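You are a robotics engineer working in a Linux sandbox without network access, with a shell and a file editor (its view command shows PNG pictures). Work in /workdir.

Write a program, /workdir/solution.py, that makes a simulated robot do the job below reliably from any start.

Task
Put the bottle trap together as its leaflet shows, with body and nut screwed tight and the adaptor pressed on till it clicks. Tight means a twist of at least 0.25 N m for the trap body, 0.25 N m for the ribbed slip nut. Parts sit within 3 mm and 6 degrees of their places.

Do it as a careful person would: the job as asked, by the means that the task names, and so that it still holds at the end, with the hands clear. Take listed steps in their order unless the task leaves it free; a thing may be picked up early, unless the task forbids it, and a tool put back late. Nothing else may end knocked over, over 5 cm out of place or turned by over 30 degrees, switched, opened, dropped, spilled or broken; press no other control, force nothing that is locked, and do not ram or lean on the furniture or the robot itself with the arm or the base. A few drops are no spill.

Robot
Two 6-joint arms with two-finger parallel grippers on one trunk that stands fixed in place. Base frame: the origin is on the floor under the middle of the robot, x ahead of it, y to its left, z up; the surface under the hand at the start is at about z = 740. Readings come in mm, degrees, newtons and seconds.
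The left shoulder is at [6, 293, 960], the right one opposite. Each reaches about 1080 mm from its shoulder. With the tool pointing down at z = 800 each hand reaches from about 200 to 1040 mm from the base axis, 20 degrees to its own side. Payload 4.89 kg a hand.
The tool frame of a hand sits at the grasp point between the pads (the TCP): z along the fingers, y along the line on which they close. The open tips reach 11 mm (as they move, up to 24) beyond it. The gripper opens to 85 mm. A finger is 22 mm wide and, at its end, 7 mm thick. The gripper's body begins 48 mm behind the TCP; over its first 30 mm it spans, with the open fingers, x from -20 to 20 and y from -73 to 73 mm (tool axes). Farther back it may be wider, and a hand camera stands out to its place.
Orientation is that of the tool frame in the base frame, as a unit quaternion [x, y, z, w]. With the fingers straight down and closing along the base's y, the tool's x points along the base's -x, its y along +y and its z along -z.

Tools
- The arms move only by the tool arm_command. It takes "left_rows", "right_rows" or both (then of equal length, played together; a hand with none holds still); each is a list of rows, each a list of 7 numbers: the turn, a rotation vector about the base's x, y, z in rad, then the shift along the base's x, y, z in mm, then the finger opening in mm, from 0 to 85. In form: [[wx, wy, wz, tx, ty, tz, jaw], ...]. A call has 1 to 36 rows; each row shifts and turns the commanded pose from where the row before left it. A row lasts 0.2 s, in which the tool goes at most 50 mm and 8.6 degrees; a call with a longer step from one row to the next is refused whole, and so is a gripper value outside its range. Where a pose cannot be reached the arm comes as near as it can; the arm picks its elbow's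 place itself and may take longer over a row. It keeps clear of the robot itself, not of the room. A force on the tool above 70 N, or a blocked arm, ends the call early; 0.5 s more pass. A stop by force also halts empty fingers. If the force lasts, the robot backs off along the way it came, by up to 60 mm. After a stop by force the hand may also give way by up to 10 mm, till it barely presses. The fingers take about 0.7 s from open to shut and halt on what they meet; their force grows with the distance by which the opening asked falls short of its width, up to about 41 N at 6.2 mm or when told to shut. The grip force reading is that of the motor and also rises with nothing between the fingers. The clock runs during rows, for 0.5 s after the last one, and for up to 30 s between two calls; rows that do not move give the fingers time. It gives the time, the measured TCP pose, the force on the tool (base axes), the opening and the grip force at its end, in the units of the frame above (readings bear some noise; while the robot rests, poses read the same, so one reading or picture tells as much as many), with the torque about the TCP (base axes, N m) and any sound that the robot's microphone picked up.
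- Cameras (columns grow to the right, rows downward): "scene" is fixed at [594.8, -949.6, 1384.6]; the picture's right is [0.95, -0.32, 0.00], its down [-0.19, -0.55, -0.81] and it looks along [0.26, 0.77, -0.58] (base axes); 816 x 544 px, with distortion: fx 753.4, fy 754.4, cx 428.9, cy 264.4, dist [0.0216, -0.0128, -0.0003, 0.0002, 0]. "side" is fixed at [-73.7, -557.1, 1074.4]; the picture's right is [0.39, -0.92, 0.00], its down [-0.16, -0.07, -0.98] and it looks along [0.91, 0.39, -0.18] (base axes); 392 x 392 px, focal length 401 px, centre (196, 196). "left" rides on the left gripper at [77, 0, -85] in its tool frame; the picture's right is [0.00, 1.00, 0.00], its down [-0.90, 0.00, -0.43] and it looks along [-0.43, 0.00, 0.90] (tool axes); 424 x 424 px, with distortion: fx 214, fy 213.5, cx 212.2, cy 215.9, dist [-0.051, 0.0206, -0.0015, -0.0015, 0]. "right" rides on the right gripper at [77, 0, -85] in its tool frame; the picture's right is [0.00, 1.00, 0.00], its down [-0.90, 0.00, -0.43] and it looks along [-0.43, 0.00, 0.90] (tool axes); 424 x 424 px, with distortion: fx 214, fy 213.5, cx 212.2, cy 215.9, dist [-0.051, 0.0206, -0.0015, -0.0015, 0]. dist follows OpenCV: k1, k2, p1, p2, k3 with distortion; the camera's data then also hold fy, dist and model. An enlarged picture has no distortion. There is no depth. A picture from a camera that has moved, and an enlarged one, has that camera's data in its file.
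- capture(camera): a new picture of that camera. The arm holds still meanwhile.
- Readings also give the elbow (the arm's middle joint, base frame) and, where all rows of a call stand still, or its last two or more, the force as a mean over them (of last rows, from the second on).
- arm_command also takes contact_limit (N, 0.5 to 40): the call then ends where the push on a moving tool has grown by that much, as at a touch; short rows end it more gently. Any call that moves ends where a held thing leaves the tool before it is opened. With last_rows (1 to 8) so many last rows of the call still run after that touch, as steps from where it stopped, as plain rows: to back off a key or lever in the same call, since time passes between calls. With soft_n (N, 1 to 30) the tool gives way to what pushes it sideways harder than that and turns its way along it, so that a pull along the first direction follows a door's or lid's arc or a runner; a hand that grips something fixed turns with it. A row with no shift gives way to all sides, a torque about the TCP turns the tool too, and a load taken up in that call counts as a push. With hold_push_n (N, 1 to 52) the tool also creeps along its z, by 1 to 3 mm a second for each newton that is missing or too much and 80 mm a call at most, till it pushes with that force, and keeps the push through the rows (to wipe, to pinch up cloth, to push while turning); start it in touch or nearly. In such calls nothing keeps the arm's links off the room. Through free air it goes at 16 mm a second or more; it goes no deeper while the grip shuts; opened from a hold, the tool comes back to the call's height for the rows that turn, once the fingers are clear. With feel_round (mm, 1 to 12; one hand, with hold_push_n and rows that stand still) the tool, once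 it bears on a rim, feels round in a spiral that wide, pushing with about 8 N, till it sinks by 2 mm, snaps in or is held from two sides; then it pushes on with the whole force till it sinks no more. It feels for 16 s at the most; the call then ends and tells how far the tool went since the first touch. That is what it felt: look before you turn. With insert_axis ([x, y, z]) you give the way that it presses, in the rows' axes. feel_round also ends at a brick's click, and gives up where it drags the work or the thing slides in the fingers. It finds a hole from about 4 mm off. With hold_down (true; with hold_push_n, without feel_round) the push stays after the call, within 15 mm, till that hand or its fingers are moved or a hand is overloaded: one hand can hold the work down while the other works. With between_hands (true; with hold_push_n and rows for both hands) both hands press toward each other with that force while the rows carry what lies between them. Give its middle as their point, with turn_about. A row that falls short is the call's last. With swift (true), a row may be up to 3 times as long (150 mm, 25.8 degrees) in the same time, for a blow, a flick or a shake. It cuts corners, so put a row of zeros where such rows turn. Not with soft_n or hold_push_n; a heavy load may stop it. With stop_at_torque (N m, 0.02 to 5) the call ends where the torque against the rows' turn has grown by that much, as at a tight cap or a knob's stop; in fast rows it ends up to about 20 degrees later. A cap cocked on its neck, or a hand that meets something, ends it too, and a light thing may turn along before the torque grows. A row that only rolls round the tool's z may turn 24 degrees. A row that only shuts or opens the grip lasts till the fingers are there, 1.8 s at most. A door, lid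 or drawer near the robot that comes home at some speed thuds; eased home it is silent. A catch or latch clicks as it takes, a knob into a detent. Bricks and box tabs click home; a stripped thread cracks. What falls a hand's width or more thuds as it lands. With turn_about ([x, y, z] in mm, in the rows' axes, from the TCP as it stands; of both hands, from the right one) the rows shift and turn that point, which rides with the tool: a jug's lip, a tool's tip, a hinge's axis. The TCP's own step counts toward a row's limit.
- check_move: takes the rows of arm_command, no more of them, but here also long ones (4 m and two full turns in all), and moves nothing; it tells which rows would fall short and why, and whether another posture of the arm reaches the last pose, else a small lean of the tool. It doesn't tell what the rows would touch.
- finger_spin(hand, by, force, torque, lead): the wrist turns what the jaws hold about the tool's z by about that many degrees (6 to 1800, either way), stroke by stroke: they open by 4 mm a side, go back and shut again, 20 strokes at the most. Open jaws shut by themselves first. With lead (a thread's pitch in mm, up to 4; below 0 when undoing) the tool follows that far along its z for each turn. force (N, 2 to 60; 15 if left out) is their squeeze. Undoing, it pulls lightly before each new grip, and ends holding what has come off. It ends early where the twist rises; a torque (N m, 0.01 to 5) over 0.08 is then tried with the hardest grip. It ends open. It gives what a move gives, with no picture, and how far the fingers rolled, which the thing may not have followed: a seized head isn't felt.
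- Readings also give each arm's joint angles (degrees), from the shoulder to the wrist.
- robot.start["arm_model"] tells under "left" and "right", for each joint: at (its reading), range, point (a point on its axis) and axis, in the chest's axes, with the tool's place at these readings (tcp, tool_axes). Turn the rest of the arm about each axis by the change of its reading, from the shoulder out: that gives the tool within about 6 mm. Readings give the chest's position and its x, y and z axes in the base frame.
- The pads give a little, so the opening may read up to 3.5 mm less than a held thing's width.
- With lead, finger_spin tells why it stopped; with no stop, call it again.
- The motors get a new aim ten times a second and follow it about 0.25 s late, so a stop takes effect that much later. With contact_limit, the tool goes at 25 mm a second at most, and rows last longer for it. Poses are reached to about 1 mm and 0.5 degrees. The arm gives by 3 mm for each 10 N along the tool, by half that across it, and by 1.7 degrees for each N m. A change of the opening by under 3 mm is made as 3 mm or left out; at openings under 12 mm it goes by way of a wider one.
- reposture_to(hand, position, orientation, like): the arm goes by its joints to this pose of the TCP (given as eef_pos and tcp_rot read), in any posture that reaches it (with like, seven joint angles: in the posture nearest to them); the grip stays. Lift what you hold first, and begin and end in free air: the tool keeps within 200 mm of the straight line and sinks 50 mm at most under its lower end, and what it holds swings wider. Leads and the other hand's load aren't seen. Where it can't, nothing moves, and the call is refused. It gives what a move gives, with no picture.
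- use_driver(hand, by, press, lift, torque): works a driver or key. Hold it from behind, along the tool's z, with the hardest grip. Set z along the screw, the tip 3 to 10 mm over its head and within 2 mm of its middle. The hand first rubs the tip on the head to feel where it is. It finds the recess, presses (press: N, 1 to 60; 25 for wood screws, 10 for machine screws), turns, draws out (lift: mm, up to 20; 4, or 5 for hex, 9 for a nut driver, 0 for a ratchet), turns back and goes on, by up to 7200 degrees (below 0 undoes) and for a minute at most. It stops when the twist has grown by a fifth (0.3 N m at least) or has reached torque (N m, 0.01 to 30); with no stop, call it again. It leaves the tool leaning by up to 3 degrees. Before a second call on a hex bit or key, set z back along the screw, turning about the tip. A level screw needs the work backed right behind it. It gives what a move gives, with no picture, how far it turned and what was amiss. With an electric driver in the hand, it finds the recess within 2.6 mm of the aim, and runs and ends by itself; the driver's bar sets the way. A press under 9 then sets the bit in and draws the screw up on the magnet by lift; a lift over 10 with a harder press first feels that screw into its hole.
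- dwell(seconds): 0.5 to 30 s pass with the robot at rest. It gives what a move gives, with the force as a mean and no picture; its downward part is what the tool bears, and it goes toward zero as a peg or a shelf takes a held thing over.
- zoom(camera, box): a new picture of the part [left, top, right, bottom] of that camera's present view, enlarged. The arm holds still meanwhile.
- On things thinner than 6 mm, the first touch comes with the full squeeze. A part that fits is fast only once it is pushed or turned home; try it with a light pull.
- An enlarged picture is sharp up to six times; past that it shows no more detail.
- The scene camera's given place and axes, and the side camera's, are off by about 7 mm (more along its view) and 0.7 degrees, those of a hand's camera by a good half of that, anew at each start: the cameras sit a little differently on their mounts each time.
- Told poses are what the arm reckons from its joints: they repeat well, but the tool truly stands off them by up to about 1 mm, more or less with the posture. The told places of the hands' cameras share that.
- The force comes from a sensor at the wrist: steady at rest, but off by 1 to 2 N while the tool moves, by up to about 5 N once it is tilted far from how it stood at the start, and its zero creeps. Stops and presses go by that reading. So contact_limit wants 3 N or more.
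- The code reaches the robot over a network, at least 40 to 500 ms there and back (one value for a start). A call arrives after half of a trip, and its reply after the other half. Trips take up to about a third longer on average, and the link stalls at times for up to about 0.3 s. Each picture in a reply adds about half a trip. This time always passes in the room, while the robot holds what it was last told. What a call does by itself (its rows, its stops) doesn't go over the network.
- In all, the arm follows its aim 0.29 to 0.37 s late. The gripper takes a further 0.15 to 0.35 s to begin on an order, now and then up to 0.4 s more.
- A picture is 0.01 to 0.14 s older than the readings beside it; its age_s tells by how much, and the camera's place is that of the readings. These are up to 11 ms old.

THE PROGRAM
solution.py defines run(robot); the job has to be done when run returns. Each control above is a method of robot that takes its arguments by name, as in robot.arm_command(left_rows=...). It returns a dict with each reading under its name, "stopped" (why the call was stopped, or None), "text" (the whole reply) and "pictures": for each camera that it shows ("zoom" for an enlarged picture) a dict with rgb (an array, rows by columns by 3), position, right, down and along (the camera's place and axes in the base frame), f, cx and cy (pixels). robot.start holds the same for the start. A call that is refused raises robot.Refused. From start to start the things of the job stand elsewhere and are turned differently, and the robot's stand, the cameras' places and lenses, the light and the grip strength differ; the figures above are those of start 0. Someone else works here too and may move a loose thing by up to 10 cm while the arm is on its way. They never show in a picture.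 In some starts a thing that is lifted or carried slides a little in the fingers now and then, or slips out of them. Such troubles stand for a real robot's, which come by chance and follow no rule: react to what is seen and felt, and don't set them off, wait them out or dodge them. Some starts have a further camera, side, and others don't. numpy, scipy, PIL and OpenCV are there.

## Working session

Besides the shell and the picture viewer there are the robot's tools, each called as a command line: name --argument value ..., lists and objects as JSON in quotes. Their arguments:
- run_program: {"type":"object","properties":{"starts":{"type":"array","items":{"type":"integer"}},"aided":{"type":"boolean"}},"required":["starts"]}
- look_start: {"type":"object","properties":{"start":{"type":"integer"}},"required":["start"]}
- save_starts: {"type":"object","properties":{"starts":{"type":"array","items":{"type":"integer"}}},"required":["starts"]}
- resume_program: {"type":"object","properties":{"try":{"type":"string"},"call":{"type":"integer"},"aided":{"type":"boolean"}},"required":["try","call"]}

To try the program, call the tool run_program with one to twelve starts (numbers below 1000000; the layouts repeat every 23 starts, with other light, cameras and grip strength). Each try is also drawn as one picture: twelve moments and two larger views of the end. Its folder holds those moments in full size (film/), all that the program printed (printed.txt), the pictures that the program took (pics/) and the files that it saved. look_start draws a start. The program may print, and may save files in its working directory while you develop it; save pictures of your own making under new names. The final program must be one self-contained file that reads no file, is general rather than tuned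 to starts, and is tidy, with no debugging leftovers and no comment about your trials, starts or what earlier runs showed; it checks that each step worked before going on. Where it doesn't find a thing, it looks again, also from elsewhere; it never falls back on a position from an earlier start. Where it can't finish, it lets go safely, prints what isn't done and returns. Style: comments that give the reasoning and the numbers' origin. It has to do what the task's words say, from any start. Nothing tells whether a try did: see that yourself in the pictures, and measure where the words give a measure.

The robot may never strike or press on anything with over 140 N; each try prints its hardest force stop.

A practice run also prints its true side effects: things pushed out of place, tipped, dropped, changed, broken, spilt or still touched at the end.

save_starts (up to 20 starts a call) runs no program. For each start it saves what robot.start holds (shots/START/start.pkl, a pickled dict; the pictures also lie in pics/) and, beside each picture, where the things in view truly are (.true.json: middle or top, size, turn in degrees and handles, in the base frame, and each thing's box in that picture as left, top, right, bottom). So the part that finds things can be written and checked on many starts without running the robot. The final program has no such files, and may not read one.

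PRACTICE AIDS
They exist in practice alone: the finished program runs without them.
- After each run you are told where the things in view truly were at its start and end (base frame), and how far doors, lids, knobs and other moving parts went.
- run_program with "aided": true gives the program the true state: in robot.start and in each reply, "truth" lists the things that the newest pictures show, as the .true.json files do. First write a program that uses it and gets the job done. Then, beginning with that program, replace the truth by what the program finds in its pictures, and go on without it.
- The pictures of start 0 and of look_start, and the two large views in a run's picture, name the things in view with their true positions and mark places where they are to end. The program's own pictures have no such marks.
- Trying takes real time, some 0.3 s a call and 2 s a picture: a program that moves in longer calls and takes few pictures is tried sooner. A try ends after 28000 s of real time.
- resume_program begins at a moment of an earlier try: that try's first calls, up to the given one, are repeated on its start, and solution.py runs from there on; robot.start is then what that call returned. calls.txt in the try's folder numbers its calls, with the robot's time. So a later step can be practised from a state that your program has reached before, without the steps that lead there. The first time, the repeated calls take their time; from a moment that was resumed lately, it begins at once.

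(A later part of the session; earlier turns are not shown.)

```bash
cd /workdir/dev; cat src/60_job.py
```

```text
# ---------------------------------------------------------------------------
# Handling
# ---------------------------------------------------------------------------

class Handler:
    """Finds things on the bench, picks them up and sets them down."""

    def __init__(self, robot):
        self.robot = robot
        self.scene = Picture(robot.start["pictures"]["scene"])
        self.bench = Bench(find_mat([Picture(robot.start["pictures"][name]) for name in ("scene", "left", "right")])[1])
        self.things = self.bench.things
        self.arm, self.helper = sorted((Arm(robot, side) for side in ("left", "right")),
                                       key=lambda arm: length(arm.base - self.bench.mat.p))
        self.expected = list(PARTS)  # what should be somewhere on the table
        self.reserved = []  # places to be kept free, each with its radius
        self.held = self.grip = self.in_hand = None

    # Getting about

    @property
    def load(self):
        return self.in_hand.out(self.held.skin) if self.held else None

    @property
    def trap(self):
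        return self.expected[0]

    @property
    def loose(self):
        return [solid for solid in self.things if solid is not self.trap or not self.bench.hands]

    @property
    def headroom(self):
        return max(SKYLINE, TABLE + self.trap.height + 14)

    @property
    def ceiling(self):
        """A height clear of everything, the helper's camera too."""
        return max(self.headroom, TABLE + 175)

    def home(self, roll, height):
        """A pose over the mat, drawn a little away from the leaflet and the wall."""
        return self.arm.posed([*self.bench.mat.out([-50, -30, 0])[:2], height], roll)

    def spare(self, stations, gap, target=None, passing=False):
        return self.bench.spare(self.arm, stations, gap, target, self.load, passing)

    def level(self, pose):
        """The height of the lowest point of the fingertips and the load."""
        tips = grid([-11, 11], [0], [tip_depth(self.arm.gap if self.held else 0)])
        return pose.out(np.vstack([tips, self.load]) if self.held else tips)[:, 2].min()

    def levelled(self, pose, height, way=UP):
        return pose + way * (height - self.level(pose)) / max(way[2], 0.3)

    def climb(self, pose, height, gap):
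        """Stations from a pose toward a height: straight up, back along the fingers, or drawing in as well."""
        stations = [pose]
        inward, homeward = (unit((p - pose.p) * [1, 1, 0]) for p in (self.home(0, 0).p, self.arm.base))
        for stage in (SKYLINE, height):
            start = stations[-1]
            if self.level(start) < stage - SLACK:
                ends = [self.levelled(start, stage, way)
                        for way in (UP, -pose.z, UP + 0.5 * inward, UP + 1.2 * inward, UP + homeward)]
                stations += cheapest([(-min(0, self.spare([start, end], gap)), [end]) for end in ends] + [(SLACK, [])])
        return stations

    def high_way(self, goal, gap):
        """Stations up, across above the skyline, and down; over the trap or by the table's middle if need be."""
        arm = self.arm
        for height in (np.clip(max(self.level(arm.pose), self.level(goal)), SKYLINE, self.ceiling), self.ceiling):
            up, down = self.climb(arm.pose, height, arm.gap), self.climb(goal, height, gap)[::-1]
            middles = [self.levelled(self.home(arm.roll(end), TABLE), height) for end in (up[-1], down[0])]
            for via in ([], middles[:1], middles[1:], middles):
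                if self.spare([up[-1], *via, down[0]], min(gap, arm.gap), passing=True) >= -SLACK:
                    return up[1:], [*via, down[0]], down[1:]
        raise Setback("the arm has no clear way")

    def travel(self, goal, opening=None):
        """Take the empty hand to a pose and an opening."""
        arm = self.arm
        opening = opening or arm.opening
        up, across, down = self.high_way(goal, opening)
        arm.move(*up)
        arm.fingers(min(opening, arm.opening))
        arm.move(*across)
        arm.fingers(opening)
        arm.move(*down)

    def carry(self, goal):
        """Take the load to a pose as one does with a slippery thing: slowly, and no higher than need be."""
        arm = self.arm
        stations, height = [arm.pose], self.level(arm.pose)
        for pose in arm.between(arm.pose, self.levelled(goal, height), 14.0, 7.0):
            while (height < self.ceiling
                   and self.spare([self.levelled(pose, height)] * 2, arm.gap, passing=True) < -SLACK):
                height += 12
                stations.append(stations[-1] + 12 * UP)
            stations.append(self.levelled(pose, height))
        LOG("   carry", height - TABLE, self.spare([*stations, goal], arm.gap))
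        if self.spare([*stations, goal], arm.gap) < -SLACK:
            stations = sum(self.high_way(goal, arm.gap), [])
        arm.move(*stations, goal, step=16.0)

    def withdraw(self):
        """Back the hand out along its fingers till it is above what it has let go, or its load is off the trap."""
        arm = self.arm
        over_trap = self.trap in self.things and length((arm.pose.p - self.things[self.trap].p)[:2]) < 50
        height = self.headroom if over_trap else TABLE if self.held else SKYLINE
        for way in (-arm.pose.z, UP, unit(UP + 0.3 * unit((arm.base - arm.pose.p) * [1, 1, 0]))):
            rise = height - self.level(arm.pose)
            goal = arm.pose + way * rise / max(way[2], 0.5)
            if rise > 1 and arm.limbs(goal) is not None:
                with suppress(OutOfReach):
                    return arm.move(goal, step=10.0 if self.held else 25.0)

    # Finding things

    def overviews(self, height, rolls):
        for roll in rolls:
            self.travel(self.home(roll, height), 85.0)
            yield self.arm.picture()

    def settle_in(self):
        """Park the helper, find the parts and calibrate the hand's camera on them."""
        arm, helper, bench = self.arm, self.helper, self.bench
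        high = TABLE + 360  # above the leaflet
        helper.move(helper.pose + UP * (high - helper.pose.p[2]), helper.posed([330, 0.36 * helper.base[1], high], 0))
        arm.move(self.home(0, TABLE + 215))  # This leads away from the wall, however close to it the arm stands.
        pictures = list(self.overviews(TABLE + 215, (0, -110, 110)))
        bench.mat = find_mat(pictures)[1]
        afloat = STANDING + [0, 0, 9, 0, 0, 0]  # The camera's height is not yet known either.
        self.things.clear()
        groups = bench.survey(pictures, self.expected, afloat, toppled=False)
        LOG("survey", [(g[0].solid.name, len(g), round(float(max(s.merit for s in g)), 2)) for g in groups])
        # Close views of one part from three sides fix the camera across its view, and
        # the parallax between those from aside and from right above fixes it along the view.
        for solid in sorted(self.things, key=lambda solid: length(self.things[solid].p - self.home(0, TABLE).p)):
            close = []
            for roll, back in ((120, 0), (120, CAMERA_OUT), (0, CAMERA_OUT), (0, -25), (-120, 0), (-120, CAMERA_OUT)):
                pose = arm.posed([*self.things[solid].p[:2], SKYLINE + tip_depth(0)], roll)
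                pose += -back * pose.x
                if bench.clearance(arm, pose, arm.gap) < 0:
                    continue
                self.travel(pose)
                seen = bench.track(arm.picture(surround(solid, self.things[solid], 10)), solid, 20.0, afloat)
                if not seen or seen.merit < 0.2:
                    break
                close.append(seen)
            if len(close) >= 4:
                for group, place in zip(groups, arm.calibrate(groups + [close])):
                    self.things[group[0].solid] = Frame([*place, TABLE], self.things[group[0].solid].R)
                return
        raise Setback("no part shows well enough to calibrate the hand's camera")

    def lost(self):
        return [solid for solid in self.expected if solid not in self.things and solid is not self.held]

    def further_views(self):
        """From high over the mat, then from the scene camera, whose place the mat corrects, then all round."""
        yield from self.overviews(TABLE + 270, [np.clip(self.arm.roll(self.arm.pose), -120, 120)])
        self.scene.camera += self.bench.mat.p - find_mat([self.scene])[1].p
        box = self.scene.box(self.bench.places(50.0) + 30 * UP)
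        yield Picture(self.robot.zoom(camera="scene", box=box)["pictures"]["zoom"], self.scene.camera)
        yield from self.overviews(TABLE + 240, (-150, -50, 50, 150))

    def find_lost(self):
        """Look from more and more places for whatever is not where it was."""
        pictures = []
        for picture in self.further_views() if self.lost() else ():
            pictures.append(picture)
            LOG("   seeking", [solid.name for solid in self.lost()])
            self.bench.survey(pictures[-2:], self.lost())
            if not self.lost():
                break

    def glance(self, target):
        """Make sure that the target and the other things in the hand camera's view are where they were."""
        picture = self.arm.picture()
        confirmed = self.bench.review(picture, self.loose)
        if target not in confirmed:
            self.things.pop(target, None)
        self.bench.survey([picture], self.lost())
        if target not in confirmed or self.lost():
            raise Setback("something has been moved")

    def where(self, solid):
        if solid not in self.things:
            self.find_lost()
        if solid not in self.things:
            raise Setback(f"the {solid.name} is nowhere to be seen")
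        return self.things[solid]

    # Picking up

    def inspect(self, solid):
        """Make sure in an enlarged picture which end of a part is which, as it may have fallen."""
        frame = self.things[solid]
        picture = self.arm.picture(surround(solid, frame, 10))
        found = [(0.0, frame)]
        for guess, odds in ((frame, 1.15), (frame @ Frame(solid.height * UP, about("x", 180)), 1.0)):
            self.things[solid] = guess
            seen = self.bench.track(picture, solid, 4.0)
            found += [(-odds * seen.evidence, seen.frame)] if seen else []
            LOG("   inspect", solid.name, guess.tilt, seen and (seen.evidence, seen.support, seen.frame.p - guess.p), V=(picture, seen))
        self.things[solid] = cheapest(found)
        if self.things[solid].z @ frame.z < 0:
            raise Setback(f"the {solid.name} is the other way round")

    def pick(self, solid, grip, pose):
        """Lift a thing, after a look from close by whether all is still where it was."""
        arm, planned = self.arm, self.things[solid]
        self.travel(self.bench.approach(solid, pose), grip.loose)
        self.glance(solid)
        if solid not in RINGS:
            self.inspect(solid)
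        seen, at = self.things[solid], planned.at(grip.low)
        turn = about("z", heading(seen.z) - heading(planned.z) if planned.lies else 0)
        pose = Frame([*seen.at(grip.low)[:2], at[2]], turn) @ (pose + -at)
        if self.spare([arm.pose, pose], grip.loose, solid) < -SLACK:
            raise Setback(f"the way to the {solid.name} is not clear")
        if arm.feel(pose) and length(arm.pose.p - pose.p) > 2:
            del self.things[solid]
            raise Setback(f"the fingers met something on their way to the {solid.name}")
        arm.settle(pose)
        arm.fingers(grip.tight)
        LOG("picked", solid.name, pose.into(arm.pose.p), "lean", angle(pose.z, -UP), "roll", arm.roll(pose), S=arm)
        self.held, self.grip, self.in_hand = solid, grip, arm.pose.inverse() @ self.things.pop(solid)
        if abs(arm.gap - grip.width) > PAD_GIVE or arm.gap < SHUT:
            self.lose()
        # High enough for the fingertips to pass over the part, should it slip out.
        arm.move(arm.pose + (grip.high - grip.low + 6) * UP, step=5.0)

    def check_hold(self):
        if self.arm.gap < max(SHUT, self.grip.width - 5):
            self.lose()

    def lose(self):
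        """Open the fingers, which may still pinch an edge of what has slipped."""
        solid = self.held
        self.let_go()
        raise Setback(f"the {solid.name} is not in the fingers")

    def measure_held(self):
        """See how the load sits in the fingers, in which it may have slid or swivelled; tells if it showed."""
        self.check_hold()
        tool, solid, grip = self.arm.pose, self.held, self.grip
        if grip.offset:  # A pinched ring is out of shape, so its size doesn't tell its distance.
            return False
        frame, pivot = tool @ self.in_hand, (grip.low + grip.high) / 2
        picture = self.arm.picture(surround(solid, frame, 8))
        swivels = [rotation(np.radians(a) * tool.y) @ frame.R for a in span(24, 4.0)]
        places = frame.at(pivot) + grid(span(8, 1.5), span(2, 1.5), np.arange(-4.5, 13, 1.5)) @ tool.R.T
        found = search(picture, solid, places, np.array([3, 3, 3, 5, 5, 5]), turns=[
            Frame(-pivot * R[:, 2], R) for R in swivels], count=3, step=1.5, pivot=pivot)
        unmoved = Sighting(picture, solid, frame, np.array([1, 1, 1, 2, 2, 5]), pivot=pivot)
        seen = max(found + [unmoved], key=lambda sighting: sighting.support + 0.04 * (sighting is unmoved))
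        LOG("   held", solid.name, seen.support, unmoved.support, "moved", (seen.frame.p - frame.p) @ tool.R, "axis", np.degrees(seen.frame.z @ tool.R)[:2], V=(picture, seen))
        if seen.support > 0.35:
            self.in_hand = tool.inverse() @ seen.frame
        elif grip.inside:  # Only the picture tells of a ring, which is too soft to halt the fingers.
            self.lose()
        return seen.support > 0.35

    # Setting down

    def holding_at(self, point, spin=0.0, height=0.0):
        """The tool's pose with the load upright and the point of its axis at that height in a place."""
        tool = self.arm.pose
        R = about("z", spin) @ swing(tool.R @ self.in_hand.z, UP) @ tool.R
        return Frame(point - R @ self.in_hand.at(height), R)

    def resting_on(self, spot, tilt, spin=0.0):
        """The tool's pose with the load on a spot of the table, its axis tilted so far from upright."""
        R = self.holding_at(spot, spin).R
        R = rotation(np.radians(tilt) * unit(np.cross(R[:, 2], -UP))) @ R
        return self.levelled(Frame(spot - R @ self.in_hand.at(self.held.height / 2), R), TABLE)

    def let_go(self):
        self.arm.fingers(self.grip.loose)
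        self.held = None

    def workable(self, p):
        """Whether the hand can turn right round over a place, from a ring's height to the finished trap's."""
        local = self.bench.mat.into(p)[:2]
        return ((local > TABLE_FROM + 28).all() and self.bench.room(p + 200 * UP) > 118 and self.bench.room(p) > 50
                and all(Bench(self.bench.mat).clearance(self.arm, self.arm.posed(p + height * UP, 0), 60) >= 0
                        for height in (25, 120, 260)))

    def free_spots(self, shunned=()):
        """Workable places for the load, the best first: roomy, and then close to where it is."""
        spots = np.array([p for p in self.bench.places(20.0) if self.workable(p)])
        taken = [(frame.at(solid.height / 2), solid.reach) for solid, frame in self.things.items()]
        taken += [*self.reserved, *shunned]
        room = np.min([length((spots - p)[:, :2]) - reach for p, reach in taken], axis=0) - self.held.reach
        order = np.argsort(length(spots - self.arm.pose.p) / 10 - room.clip(None, 45))
        return spots[order[room[order] > 8]]

    def landing(self, spots, tilt):
        """The first spot on which the load can be left so that a next grip stands it upright, and the tool's pose."""
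        arm, bench, solid = self.arm, self.bench, self.held
        for spot in spots:
            poses = [self.resting_on(spot, tilt, spin) for spin in range(0, 360, 20)]
            poses.sort(key=lambda pose: arm.turn_to(pose) + 2 * angle(pose.z, arm.pose.z))
            for pose in poses:
                after = Bench(bench.mat, {**self.things, solid: pose @ self.in_hand}, bench.hands)
                if (self.spare([pose + 100 * UP, pose, pose + -100 * pose.z], self.grip.loose) >= 3
                        and (not tilt or after.best_pose(arm, solid, CARRYING[solid]))):
                    return spot, pose
        raise Setback(f"there is no place to set the {solid.name} down")

    def set_down(self, spots):
        """Stand the load upright, or lay it on its side if it is held so that the hand would meet the table."""
        arm, solid = self.arm, self.held
        self.measure_held()
        tilt = 0.0 if angle(self.in_hand.z, -UP) < MOST_LEAN else Frame(R=solid.lying()).tilt
        spot, pose = self.landing(spots, tilt)
        self.carry(pose + 12 * UP)
        self.measure_held()
        pose = self.resting_on(spot, tilt)
        arm.move(pose + 6 * UP)
        arm.feel(pose + -3 * UP, step=2.0)
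        place = (arm.pose @ self.in_hand).p
        self.things[solid] = solid.resting(pose.R @ self.in_hand.R) + [*place[:2], TABLE]
        LOG("set down", solid.name, place, tilt, S=arm)
        self.let_go()
        self.withdraw()
        LOG("   left", T=(self.robot, solid.name))

    def empty_hand(self):
        """Set down what is held, unless it turns out to be lost, and go clear."""
        try:
            if self.held:
                self.arm.rest()
                self.check_hold()
                self.withdraw()
                self.set_down(self.free_spots())
        except Setback:
            if self.held:
                raise
        self.withdraw()

    def rehome(self, solid, spots=None):
        """Move a thing to a free spot; if it cannot be got at, move a neighbour that is in the way instead."""
        place = self.where(solid).p
        neighbours = sorted(self.loose, key=lambda thing: length(self.things[thing].p - place))
        cleared = Bench(self.bench.mat, self.things, self.bench.hands)
        for thing in neighbours[:4]:
            if thing is not solid:
                del cleared.things[thing]
                if not cleared.handle(self.arm, solid):
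                    continue
            handle = self.bench.handle(self.arm, thing)
            if handle:
                self.pick(thing, *handle)
                return self.set_down(spots or self.free_spots() if thing is solid else self.free_spots([(place, 90)]))
        del self.things[solid]  # The next attempt looks afresh.
        raise Setback(f"the {solid.name} is out of the hand's reach")
```

```bash
cd /workdir; cmp dev/final_039.py solution.py && echo same; cd dev; for f in build.sh x4.py x5.py mk3.py x3_body.py rl.sh lg.sh ed.py devlog.py; do echo "=== $f"; cat $f; done
```

```text
same
=== build.sh
#!/bin/bash
# build.sh dev [extra.py] | final
cd /workdir/dev
if [ "$1" = final ]; then cat src/*.py | grep -v '^ *LOG(' > ../solution.py; else cat src/*.py $2 devlog.py > ../solution.py; fi
python -c "import ast;ast.parse(open('/workdir/solution.py').read())"; wc -l ../solution.py; date
=== x4.py

def _truth(j, name):
    return next((x for x in j.robot.capture(camera=j.arm.side)['truth'] if x['name'].split()[-1] == name), None)
def _state(j, ring):
    j.withdraw(); j.arm.fingers(70.0)
    t = _truth(j, ring.name)
    if t is None: return 'lost', t
    top = t['foot_top_z'][1] - TABLE
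    return ('off' if top < SEATS[ring] + 4 else 'seat' if top < SEATS[ring] + 13 else 'hung'), t
def _hanging(j, ring):
    mate = MATES[ring]; rim = j.things[j.trap].at(SEATS[mate] + mate.height)
    picture = j.arm.picture(surround(ring, Frame(rim - 6 * UP), 16))
    turns = [Frame(R=about("z", yaw) @ about("y", tilt)) for yaw, tilt in grid(range(0, 360, 24), [8, 16, 24])]
    places = rim + grid(span(ring.radius / 3, 2.0), span(ring.radius / 3, 2.0), range(-14, 1, 2))
    found = search(picture, ring, places, np.array([3, 3, 3, 6, 6, 1]), [(j.trap.core if 0 else mate, j.things[j.trap] + SEATS[mate] * j.things[j.trap].z)], turns, 2)
    s = found[0]
    LOG("   hanging", s.support, s.colour, s.frame.p - rim, s.frame.tilt, heading(s.frame.z), V=(picture, s))
    return s.frame, rim
def _facing(j, p, d, axis):
    poses = [j.arm.posed(p, r) for r in span(95, 5)]
    return max(poses, key=lambda q: abs(getattr(q, axis) @ d))
def _F(j, ring, twist=0, turn=0):
    arm = j.arm; T = (j.robot, ring.name, MATES[ring].name)
    f, rim = _hanging(j, ring); d = about('z', turn) @ unit(f.z * [1, 1, 0]); gap = 2 * ring.radius - 17
    pose = _facing(j, [*f.p[:2], rim[2] + tip_depth(gap)], d, 'y')
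    j.travel(j.levelled(pose, j.headroom), gap)
    arm.tare(); t = arm.feel(pose, step=2.0, limit=6.0)
    LOG("   press", t, j.level(arm.pose) - rim[2], S=arm, T=T)
    if t:
        arm.shift(-UP * (10 - arm.push) / STIFFNESS, step=2.0)
        LOG("   firm", j.level(arm.pose) - rim[2], S=arm, T=T)
        if twist:
            a = np.r_[0, 0, np.radians(7.5), 0, 0, 0]
            arm.play([a] * 3 + [-a] * 6 + [a] * 3 + [0 * a])
            LOG("   twisted", j.level(arm.pose) - rim[2], S=arm, T=T)
    arm.ease()
def _T(j, ring): _F(j, ring, 1)
def _takeoff(j, ring, spot):
    arm = j.arm; w = 2 * ring.radius
    j.look_at_trap()
    j.over_trap(SEATS[ring] + 1.5, w + 10)
    low = arm.pose
    for o in ((-3,) if ring is WASHER else (0.2, -0.3, -0.8, -1.3, -2)):
        arm.fingers(w + o)
        arm.move(low + 10 * UP, step=4.0)
        T = {x['name'].split()[-1]: x['centre'][2] - TABLE for x in j.robot.capture(camera=arm.side)['truth']}
        if T.get(ring.name, 0) > SEATS[ring] + 9: break
        arm.move(low, step=4.0); arm.fingers(w + 8)
    else: raise RuntimeError('no take-off')
    arm.move(j.levelled(arm.pose, j.headroom), step=10.0)
    over = arm.posed([*spot[:2], arm.pose.p[2]], arm.roll(arm.pose))
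    arm.move(over); arm.move(arm.posed(over.p, _SPOTROLL[0]))
    h = 23 if ring is WASHER and T.get('tube', 0) > 148 else 0
    arm.move(arm.posed([*spot[:2], TABLE + h + 12 + tip_depth(w)], _SPOTROLL[0]), step=20.0)
    arm.feel(arm.pose + -(14 if h else 9) * UP); arm.ease()
    arm.fingers(w + 8)
    j.count_in(j.built[:-1]); j.withdraw()
    t, u = _truth(j, ring.name), _truth(j, 'tube')
    LOG("   took off", o, t and t['centre'], u and u['centre'], T=(j.robot, 'bowl'))
    if ring is WASHER and u and u['centre'][2] < 800:
        j.count_in(j.built[:-1]); j.things[TUBE] = Frame([*u['centre'][:2], TABLE])
        if u['tilt'] > 5 or t['centre'][2] > 750: raise RuntimeError('tube fell')
        j.lost = lambda: []
        try: j.add(TUBE)
        except Setback as e: raise RuntimeError(str(e))
        finally: del j.lost
    if t and t['centre'][2] < 750: j.things[ring] = Frame([*t['centre'][:2], TABLE])
_SPOTROLL = [0]
def _trials(j, ring, n, rng, variants, off):
    sight = j.sight; spot = None
    for k in range(n):
        try:
            j.empty_hand(); j.find_lost()
            if ring in j.things:
                a = rng.uniform(0, 6.28); o = off * np.array([np.cos(a), np.sin(a), 0])
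                j.fetch(ring)
                if spot is None:
                    spot = next(p for p in j.free_spots() if any(j.bench.clearance(j.arm, j.arm.posed(p + 25 * UP, r), 75) > 3 for r in span(150, 30)))
                    _SPOTROLL[0] = max(span(150, 30), key=lambda r: j.bench.clearance(j.arm, j.arm.posed(spot + 25 * UP, r), 75))
                j.sight = lambda part: sight(part) + o
                try: j.put_on(ring)
                finally: del j.sight
            elif ring not in j.built: j.count_in(j.built + [ring])
            s, t = _state(j, ring); LOG("TRIAL", ring.name, s, t and t['tilt'])
            for v in list(rng.permutation(list(variants))) * 2:
                if s != 'hung': break
                j.look_at_trap(); t0 = t['tilt']
                globals()['_' + v](j, ring)
                s, t = _state(j, ring); LOG("REMEDY", ring.name, v, s, t0, t and t['tilt'])
            if s == 'seat': _takeoff(j, ring, spot)
            elif s != 'hung': j.count_in(j.built[:-1])
        except Setback as e: LOG("SETBACK", e)
def run(robot):
    j = Assembler(robot); rng = np.random.default_rng(int(abs(j.arm.pose.p[0]) * 10))
    j.persist(j.settle_in); j.persist(j.moor)
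    j.persist(partial(j.add, SIEVE))
    try: _trials(j, SEAL, 6, rng, 'FT', 2.2)
    except RuntimeError as e: LOG("CRASH", e)
    for part in (SEAL, BODY, TUBE): j.persist(partial(j.add, part))
    try: _trials(j, WASHER, 7, rng, 'FT', 1.9)
    except RuntimeError as e: LOG("CRASH", e)
=== x5.py

# every ring is put on off-centre on purpose
_sight = Assembler.sight
def _s(self, part):
    a = self.bench.mat.p[0] * 7.3 + SEATS[part] + self.arm.pose.p[1]
    return _sight(self, part) + {SEAL: 3.0, WASHER: 2.2}.get(part, 0) * np.array([np.cos(a), np.sin(a), 0])
Assembler.sight = _s
=== mk3.py
"""mk3.py RUN STATEFILE N body.py -> x3.py with a slim embedded state"""
import sys,base64,zlib,io,glob
src=''.join(open(f).read() for f in sorted(glob.glob('src/*.py')))+open('devlog.py').read()
exec(src)
j=_restore(sys.argv[1],_Count(None),int(sys.argv[2]))
for p in (j.scene,j.arm.lens,j.helper.lens): p.log=None;p.slopes={}
j.arm.reply=j.helper.reply={k:v for k,v in j.arm.reply.items() if k not in('pictures','truth')}
o=io.BytesIO();_P(o).dump(j);b=base64.b64encode(zlib.compress(o.getvalue())).decode();print(len(b))
open('x3.py','w').write("\nSTATE = '%s'\nNBUILT = %s\n"%(b,sys.argv[2])+open(sys.argv[3]).read())
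=== x3_body.py
def run(robot):
    j = _restore(STATE, robot, NBUILT); ring = j.built[-1]
    r = robot.dwell(seconds=0.5)
    j.arm.note(r); j.helper.note(r); j.arm.opening = 70.0
    j.bench.hands = [(Hand(j.helper.gap), j.helper.pose)]
    t = [x for x in robot.capture(camera=j.arm.side)['truth'] if x['name'] == 'trap bowl'][0]
    R = list(j.things.values())[-1].R
    if ring is SEAL: j.things.clear(); j.things[j.trap] = Frame([*t['centre'][:2], TABLE])
    T = (robot, ring.name)
    LOG("start", T=(robot, ring.name, 'bowl'))
    j.fasten(ring)
    LOG("end", T=(robot, ring.name, 'bowl'))
=== rl.sh
#!/bin/bash
cat /workdir/runs/$1*/log.txt | grep "^TRIAL\|^REMEDY" | awk '{print $1,$2,$3,($1=="REMEDY"?$4:"")}' | sort | uniq -c
grep -h "REMEDY\|twisted\|press\|firm\|CRASH" /workdir/runs/$1*/log.txt | sed 's/| #[0-9]* t[0-9]* z[0-9.]* //; s/Tz[^{]*//; s/ y-*[0-9.]*//g; s/\[[0-9]*, -*[0-9]*\] t/t/g; s/{\(tube\|bowl\) \(t[0-9]*\)[^}]*}/\2/' | cut -c1-100 | head -${2:-50}
=== lg.sh
#!/bin/bash
# lg.sh RUNPREFIX [all]
cd /workdir; date
for r in runs/$1*; do echo "== $r"; if [ "$2" = all ]; then grep -v "^ held\|picked\|^ trap\|^ rim\|^ miss\|^mount\|^survey\|^dock\|^helper \[" $r/log.txt; else grep "SETBACK\|CRASH\|gone\|coax\|^cpu" $r/log.txt; fi | sed 's/the force on the tool chang/touch/; s/ (right hand): the held thing left the tool; the commanded pose is now the measured one/ SLIP/; s/ (left hand): the held thing left the tool; the commanded pose is now the measured one/ SLIP/; s/the held thing left the too//; s/the twist at the wrist rose to the torque asked for/OK/; s/ Tz[-0-9.]*//' | cut -c1-210 | head -${3:-50}; done
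=== ed.py
def sub(f,a,b):
    import glob
    f=glob.glob(f'/workdir/dev/src/{f}*')[0] if f[0].isdigit() else f
    s=open(f).read(); assert s.count(a)==1,(f,a,s.count(a)); open(f,'w').write(s.replace(a,b))
def cut(f,a,b,new):
    """replace from marker a up to (not including) marker b (None: end)"""
    import glob
    f=glob.glob(f'/workdir/dev/src/{f}*')[0]
    s=open(f).read(); assert s.count(a)==1,(a,s.count(a)); i=s.index(a); j=s.index(b,i+1) if b else len(s)
    open(f,'w').write(s[:i]+new+s[j:])
=== devlog.py

import pickle as _pk, time as _time, traceback as _tb
np.set_printoptions(precision=2, suppress=True, linewidth=250)
_N = [0, 0]
def _fmt(x):
    if isinstance(x, (float, np.floating)): return '%.2f' % x
    if isinstance(x, tuple): return '(' + ' '.join(map(_fmt, x)) + ')'
    return ' '.join(str(x).split())
class _P(_pk.Pickler):
    def persistent_id(s, o):
        if isinstance(o, _Count): return 'robot'
        if isinstance(o, Solid): return o.name if o in PARTS else 'trap'
        if isinstance(o, type) and globals().get(o.__name__) is o: return 'class ' + o.__name__
        if getattr(o, '__name__', '') == '<lambda>': return 'lambda'
def _restore(path, robot, n):
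    trap = joined(PARTS[:n]) if n > 1 else BOWL
    class U(_pk.Unpickler):
        def persistent_load(s, k):
            if k.startswith('class '): return globals()[k[6:]]
            return {'robot': robot, 'trap': trap, 'lambda': lambda p: np.zeros(len(p), bool), **{p.name: p for p in PARTS}}[k]
    import io, base64, zlib
    j = U(io.BytesIO(zlib.decompress(base64.b64decode(path))) if len(path) > 500 else open(path, 'rb')).load(); _J[0] = j
    return j
def LOG(*a, S=None, V=None, T=None, J=None):
    if J is not None:
        _P(open('state%d_%d.pkl' % (_N[1], len(J.built)), 'wb')).dump(J)
        if str(a[0]).startswith('STATE'): return
    t = (' ' if str(a[0]).startswith(' ') else '') + ' '.join(map(_fmt, a))
    if S is not None and hasattr(S, 'reply'):
        r = S.reply
        t += ' | #%d t%.0f z%.1f F%s Tz%.2f g%.1f/%.0f %s %s' % (_N[1], r['time_s'], S.pose.p[2], S.readings['force'], S.readings['wrist_torque'][2], S.gap, S.readings['gripper_force'], (r['stopped'] or '').split('):')[-1][:28], {k: v for k, v in r.items() if not k.startswith(('left', 'right', 'chest', 'stopped')) and k not in ('text', 'truth', 'pictures', 'time_s', 'arm_model')} or '')
    if V is not None and V[1]:
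        _N[0] += 1; p, s = V; t += ' v%d' % _N[0]
        _pk.dump(dict(rgb=(np.exp(p.log) - 20).round().clip(0, 255).astype('u1'), f=p.f, c=p.centre, cam=(p.camera.p, p.camera.R), name=s.solid.name, n=len(s.solid.pieces), frame=(s.frame.p, s.frame.R), tool=(_J[0].arm.pose.p, _J[0].arm.pose.R), gap=_J[0].arm.gap), open('v%d.pkl' % _N[0], 'wb'))
    if T is not None and 'truth' in T[0].start:
        for x in T[0].capture(camera=_J[0].arm.side).get('truth') or []:
            if x['name'].split()[-1] in T[1:]: t += ' {%s %s y%s t%s %s}' % (x['name'].split()[-1], x['centre'][:2], x.get('yaw'), x.get('tilt'), x.get('foot_top_z'))
    with open('log.txt', 'a') as f: print(t.replace('.0,', ',').replace('.0]', ']'), file=f)
_J = [None]
_init = Handler.__init__
def _i(self, robot): _J[0] = self; _init(self, robot)
Handler.__init__ = _i
class _Count:
    def __init__(s, r): s._r = r
    def __getattr__(s, k):
        v = getattr(s._r, k)
        if k in ('arm_command', 'capture', 'zoom', 'dwell', 'check_move', 'finger_spin', 'reposture_to'):
            def f(**kw):
                _N[1] += 1
                r = v(**kw)
                with open('rec.pkl', 'ab') as o: _pk.dump((k, kw, r), o)
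                return r
            return f
        return v
_run = run
def run(robot):
    with open('rec.pkl', 'wb') as o: _pk.dump(('start', {}, robot.start), o)
    try: _run(_Count(robot))
    except Exception: LOG('CRASH', _tb.format_exc()[-900:]); raise
    LOG('cpu', _time.process_time())
```

```bash
cd /workdir/dev; cat src/40_room.py
```

```text
# ---------------------------------------------------------------------------
# The workplace
# ---------------------------------------------------------------------------

# Measured from the middle of the red mat, with x toward the leaflet and y toward the wall.
MAT_HALF = np.array([184.0, 166.0])
TABLE_FROM, TABLE_TO = np.array([-215.0, -188.0]), np.array([250.0, 232.0])
WALL_Y = 244.0
TRAY_CORNER = np.array([-180.0, -210.0, 22.0])  # the nearest top corner of the linen tray beside the table
LEAFLET_FOOT, LEAFLET_TOP = np.array([250.0, 0.0, 0.0]), np.array([404.0, 0.0, 255.0])


def find_mat(pictures):
    """The mat's frame and how well it shows, from its red edge against the green table."""
    cell = 4.0
    xs, ys = np.arange(150, 1300, cell), np.arange(-850, 850, cell)
    points = grid(xs, ys, [TABLE])
    slopes = np.zeros((len(xs), len(ys), 2), np.float32)
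    for picture in pictures:
        redness = sample(cv2.GaussianBlur(picture.log, (0, 0), 1.0) @ np.float32([1, -2, 1]),
                         picture.pixels(points).reshape(len(xs), len(ys), 2))
        slope = np.stack(np.gradient(cv2.GaussianBlur(redness, (0, 0), 1.5)), axis=2)
        # The edge gives about 0.1 a cell; stronger colours must not count for more.
        slopes += slope / (length(slope)[..., None] + 0.05) * picture.shows(points).reshape(len(xs), -1, 1)
    ticks = span(length(MAT_HALF) + 10, cell)
    best = (-np.inf, None)
    for yaw in range(-90, 90):
        R = about("z", yaw)
        inside = (MAT_HALF - np.abs(grid(ticks, ticks) @ R[:2, :2])).min(axis=1).reshape(len(ticks), -1)
        pattern = np.stack(np.gradient(np.clip(inside / cell + 0.5, 0, 1)), axis=2).astype(np.float32)
        scores = cv2.matchTemplate(slopes, pattern / length(pattern).sum(), cv2.TM_CCORR)
        i, j = np.unravel_index(scores.argmax(), scores.shape)
        mat = Frame((xs[i] - ticks[0], ys[j] - ticks[0], TABLE), R)
        # The wall and the leaflet are on the two sides that face away from the robot.
        if (mat.into(np.zeros(3))[:2] < 0).all() and scores[i, j] > best[0]:
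            best = (scores[i, j], mat)
    return best


STANDING = np.array([9, 9, 0.5, 0.3, 0.3, 5])  # play of a thing that stands on the table
LYING = np.array([9, 9, 1, 3, 3, 8])  # and of one that has toppled
# A height clear of all loose things, wherever somebody may have put them meanwhile.
SKYLINE = TABLE + TUBE.height + 14
MOST_LEAN = 61  # of the hand, before its wrist comes too close to the table
SLACK = 2.0  # of a planned margin, this much may be lost by the time that the hand is there
LEANS = range(0, MOST_LEAN, 8)


class Bench:
    """The table with what stands on it."""

    def __init__(self, mat, things=(), hands=()):
        self.mat, self.things, self.hands = mat, dict(things), list(hands)

    def others(self, *solids):
        return [(solid, frame) for solid, frame in self.things.items() if solid not in solids] + self.hands

    def places(self, step):
        return self.mat.out(grid(*(np.arange(a, b, step) for a, b in zip(TABLE_FROM, TABLE_TO - 10)), [0]))

    def sightings(self, picture, solid, play, toppled):
        yield from search(picture, solid, self.places(2.0), play, self.others())
        if toppled and solid not in RINGS:
            middle, lying = solid.height / 2, solid.resting(solid.lying())
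            turns = [Frame(R=about("z", yaw)) @ (lying + -lying.at(middle) * [1, 1, 0]) for yaw in range(0, 360, 10)]
            yield from search(picture, solid, self.places(4.0), LYING, self.others(), turns, step=4.0, pivot=middle)
            yield from search(picture, solid, self.places(2.0), play, self.others(), [solid.resting(about("x", 180))])

    def survey(self, pictures, solids, play=STANDING, toppled=True):
        """Look for solids all over the table, enter those that are found and give their sightings."""
        claims = []
        for solid in solids:
            seen = [s for picture in pictures for s in self.sightings(picture, solid, play, toppled)]
            for sighting in seen:
                group = [s for s in seen
                         if length(s.frame.p - sighting.frame.p) < 20 and s.frame.z @ sighting.frame.z > 0.9]
                # A part that has fallen mostly still stands, and hardly ever on its head.
                likelihood = 0.8 if sighting.frame.lies else 1.0 if sighting.frame.tilt < 90 else 0.6
                claims.append((likelihood * length([s.merit for s in group]), max(group, key=lambda s: s.merit), group))
        groups = []
        # One part's circles can pass for another's, so each place goes to its strongest claim.
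        for merit, best, group in sorted(claims, key=lambda claim: -claim[0]):
            middle = best.frame.at(best.solid.height / 2)
            taken = any(length((frame.at(solid.height / 2) - middle)[:2]) < solid.radius + best.solid.radius - 12
                        for solid, frame in self.others())
            if merit > 0.2 and best.solid not in self.things and not taken:
                self.things[best.solid] = best.frame
                groups.append(group)
        return groups

    def track(self, picture, solid, within=6.0, play=STANDING):
        """The best sighting of a thing close to where it is entered, if there is any."""
        frame, others = self.things[solid], self.others(solid)
        places = grid(frame.p[0] + span(within, 2.0), frame.p[1] + span(within, 2.0), [TABLE])
        play, pivot = (LYING, solid.height / 2) if frame.lies else (play, 0.0)
        return next(iter(search(picture, solid, places, play, others, [solid.resting(frame.R)], 2, pivot=pivot)), None)

    def review(self, picture, solids):
        """Bring those things that a picture shows up to date, and strike out those that are gone."""
        confirmed = []
        for solid in solids:
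            shown = in_sight(picture, picture.trace(solid, self.things[solid], 6.0)[0], self.others(solid)).mean()
            seen = self.track(picture, solid) if shown > 0.3 else None
            # Chance matches make up 0.3 at the most; just above that, nothing is decided.
            evidence = seen.merit + seen.support if seen else 0.0
            if evidence > 0.4 and seen.merit > 0.1:
                self.things[solid] = seen.frame
                confirmed.append(solid)
            elif evidence < 0.33 and shown > 0.75:
                LOG("   gone", solid.name, seen and (seen.merit, seen.support))
                del self.things[solid]
        return confirmed

    def room(self, points):
        """How far points are from the wall and from the leaflet, which leans back on a stand."""
        local = self.mat.into(points)
        face = np.cross(unit(LEAFLET_TOP - LEAFLET_FOOT), [0, 1, 0])
        leaflet = np.maximum((local - LEAFLET_FOOT) @ face, local[..., 2] - LEAFLET_TOP[2])
        return np.minimum(WALL_Y - local[..., 1], leaflet)

    def off_table(self, points):
        """How far points are above the table or beyond its near edge, and clear of the tray."""
        local = self.mat.into(points)
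        tray = ((local - TRAY_CORNER) * [-1, 1, 1]).max(axis=-1)
        return np.minimum(tray, np.maximum(local[..., 2], TABLE_FROM[0] - 12 - local[..., 0]))

    def clearance(self, arm, pose, gap, target=None, load=None, passing=False):
        """The room to spare round the arm, the hand and its load; below zero, the pose won't do.

        The fingers may touch the target. Margins: 12 mm to the room, which is known from the
        mat to about 6 mm, and 4 mm to the things, which are known to 2 mm. In passing, when
        the arm lags behind its aim, that is 12 mm too, and nothing may get between the fingers.
        """
        limbs = arm.limbs(pose)
        if limbs is None:
            return -np.inf
        (low, high), margin = hand_boxes(gap), 12 if passing else 4
        if passing:
            low[:, 1] = -1
        corners = low[:, None] + (high - low)[:, None] * grid([0, 1], [1], [0, 1])
        corners = pose.out(np.concatenate([corners, corners * [1, -1, 1]], axis=1))
        spare = [self.room(limbs).min() - LIMB_RADIUS - 12, self.off_table(limbs).min() - LIMB_RADIUS - 12,
                 self.room(corners[2:]).min() - 12, self.off_table(corners[2:]).min() - 6,
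                 self.room(corners[:2]).min() - 3]
        if load is not None:
            spare.append(self.room(pose.out(load)).min() + 2)

        def from_hand(points, first=0):
            x, y, z = pose.into(points).T
            folded = np.column_stack([x, np.abs(y), z])[:, None]
            return length(folded - folded.clip(low[first:], high[first:])).min()

        for other_arm in (hand.limbs for hand, _ in self.hands if hand.limbs is not None):
            spare.append(length(other_arm[:, None] - limbs).min() - 2 * LIMB_RADIUS - 12)
            spare.append(from_hand(other_arm) - LIMB_RADIUS - 12)
        for solid, frame in self.others():
            if min(spare) < -SLACK:
                break
            points = frame.out(solid.skin)
            spare.append(from_hand(points, 3 if solid is target else 0) - margin)
            spare.append(length(points[::5, None] - limbs[-4:]).min() - LIMB_RADIUS - 8)
            if load is not None and solid is not target:
                spare.append(length(points[::2, None] - pose.out(load[::3])).min() - margin - 2)
        return min(spare)

    def spare(self, arm, stations, *hand, **options):
        """The least clearance on the way through some stations."""
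        least = np.inf
        for a, b in zip(stations, stations[1:]):
            for pose in arm.between(a, b, 25.0, 15.0)[::-1]:
                least = min(least, self.clearance(arm, pose, *hand, **options))
                if least < -SLACK:
                    return least
        return least

    def approach(self, solid, pose):
        """The pose from which to look before gripping: back along the fingers, past the part and the skyline."""
        frame = self.things[solid]
        near = pose + pose.z * (pose.into(frame.out(solid.skin))[:, 2].min() - tip_depth(0) - 6)
        rise = max(20.0, SKYLINE - near.at(tip_depth(0))[2])
        return near + pose.z * rise / min(pose.z[2], -0.7)

    def best_pose(self, arm, solid, grip, leans=LEANS):
        """The handiest pose of the tool for a grip, at the first of the leans that allows any."""
        frame = self.things[solid]
        uppermost = heading(UP @ frame.R) if frame.lies else 0.0
        for lean in leans:
            options = []
            # The camera has to stay off the table also when the part is stood up.
            sides = [a for a in {lean, -lean} if lean > MOST_LEAN or grip.pose(0, a).out(CAMERA_TIP)[2] > 11]
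            for spin, signed in grid(uppermost + np.arange(0, 360, 15), sides):
                pose = frame @ grip.pose(spin, signed)
                tips = pose.out(grid([-11, 11], np.array([-1, 1]) * (grip.loose / 2 + 7), [tip_depth(grip.width)]))
                lift = max(0.0, TABLE + 1.2 - tips[:, 2].min())
                # On a lying part, most spins put the hand or a finger into the table.
                if angle(pose.z, -UP) > MOST_LEAN - 3 or lift * -pose.z[2] > 4.5:
                    continue
                pose += lift * UP
                spare = self.clearance(arm, pose, grip.loose, solid)
                if spare >= 0 and abs(arm.roll(pose)) < ROLL_LIMIT - 6:
                    spare = min(spare, self.spare(arm, [pose, self.approach(solid, pose)], grip.loose, solid))
                    if spare >= 0:
                        # Fingers that close level count most, then room, then a short turn of the wrist.
                        options.append((150 * abs(pose.y[2]) - min(spare, 20) + arm.turn_to(pose) / 20, pose))
            if options:
                return cheapest(options)
        return None

    def handle(self, arm, solid):
        """A grip to move a thing by, with the tool's pose; if it can be, one that lets it be stood upright."""
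        for grip, leans in ((CARRYING[solid], [*LEANS, 88, 76, 66]), (BY_THE_FOOT.get(solid), range(92, 141, 8))):
            pose = grip and self.best_pose(arm, solid, grip, leans)
            if pose:
                return grip, pose
        return None
```

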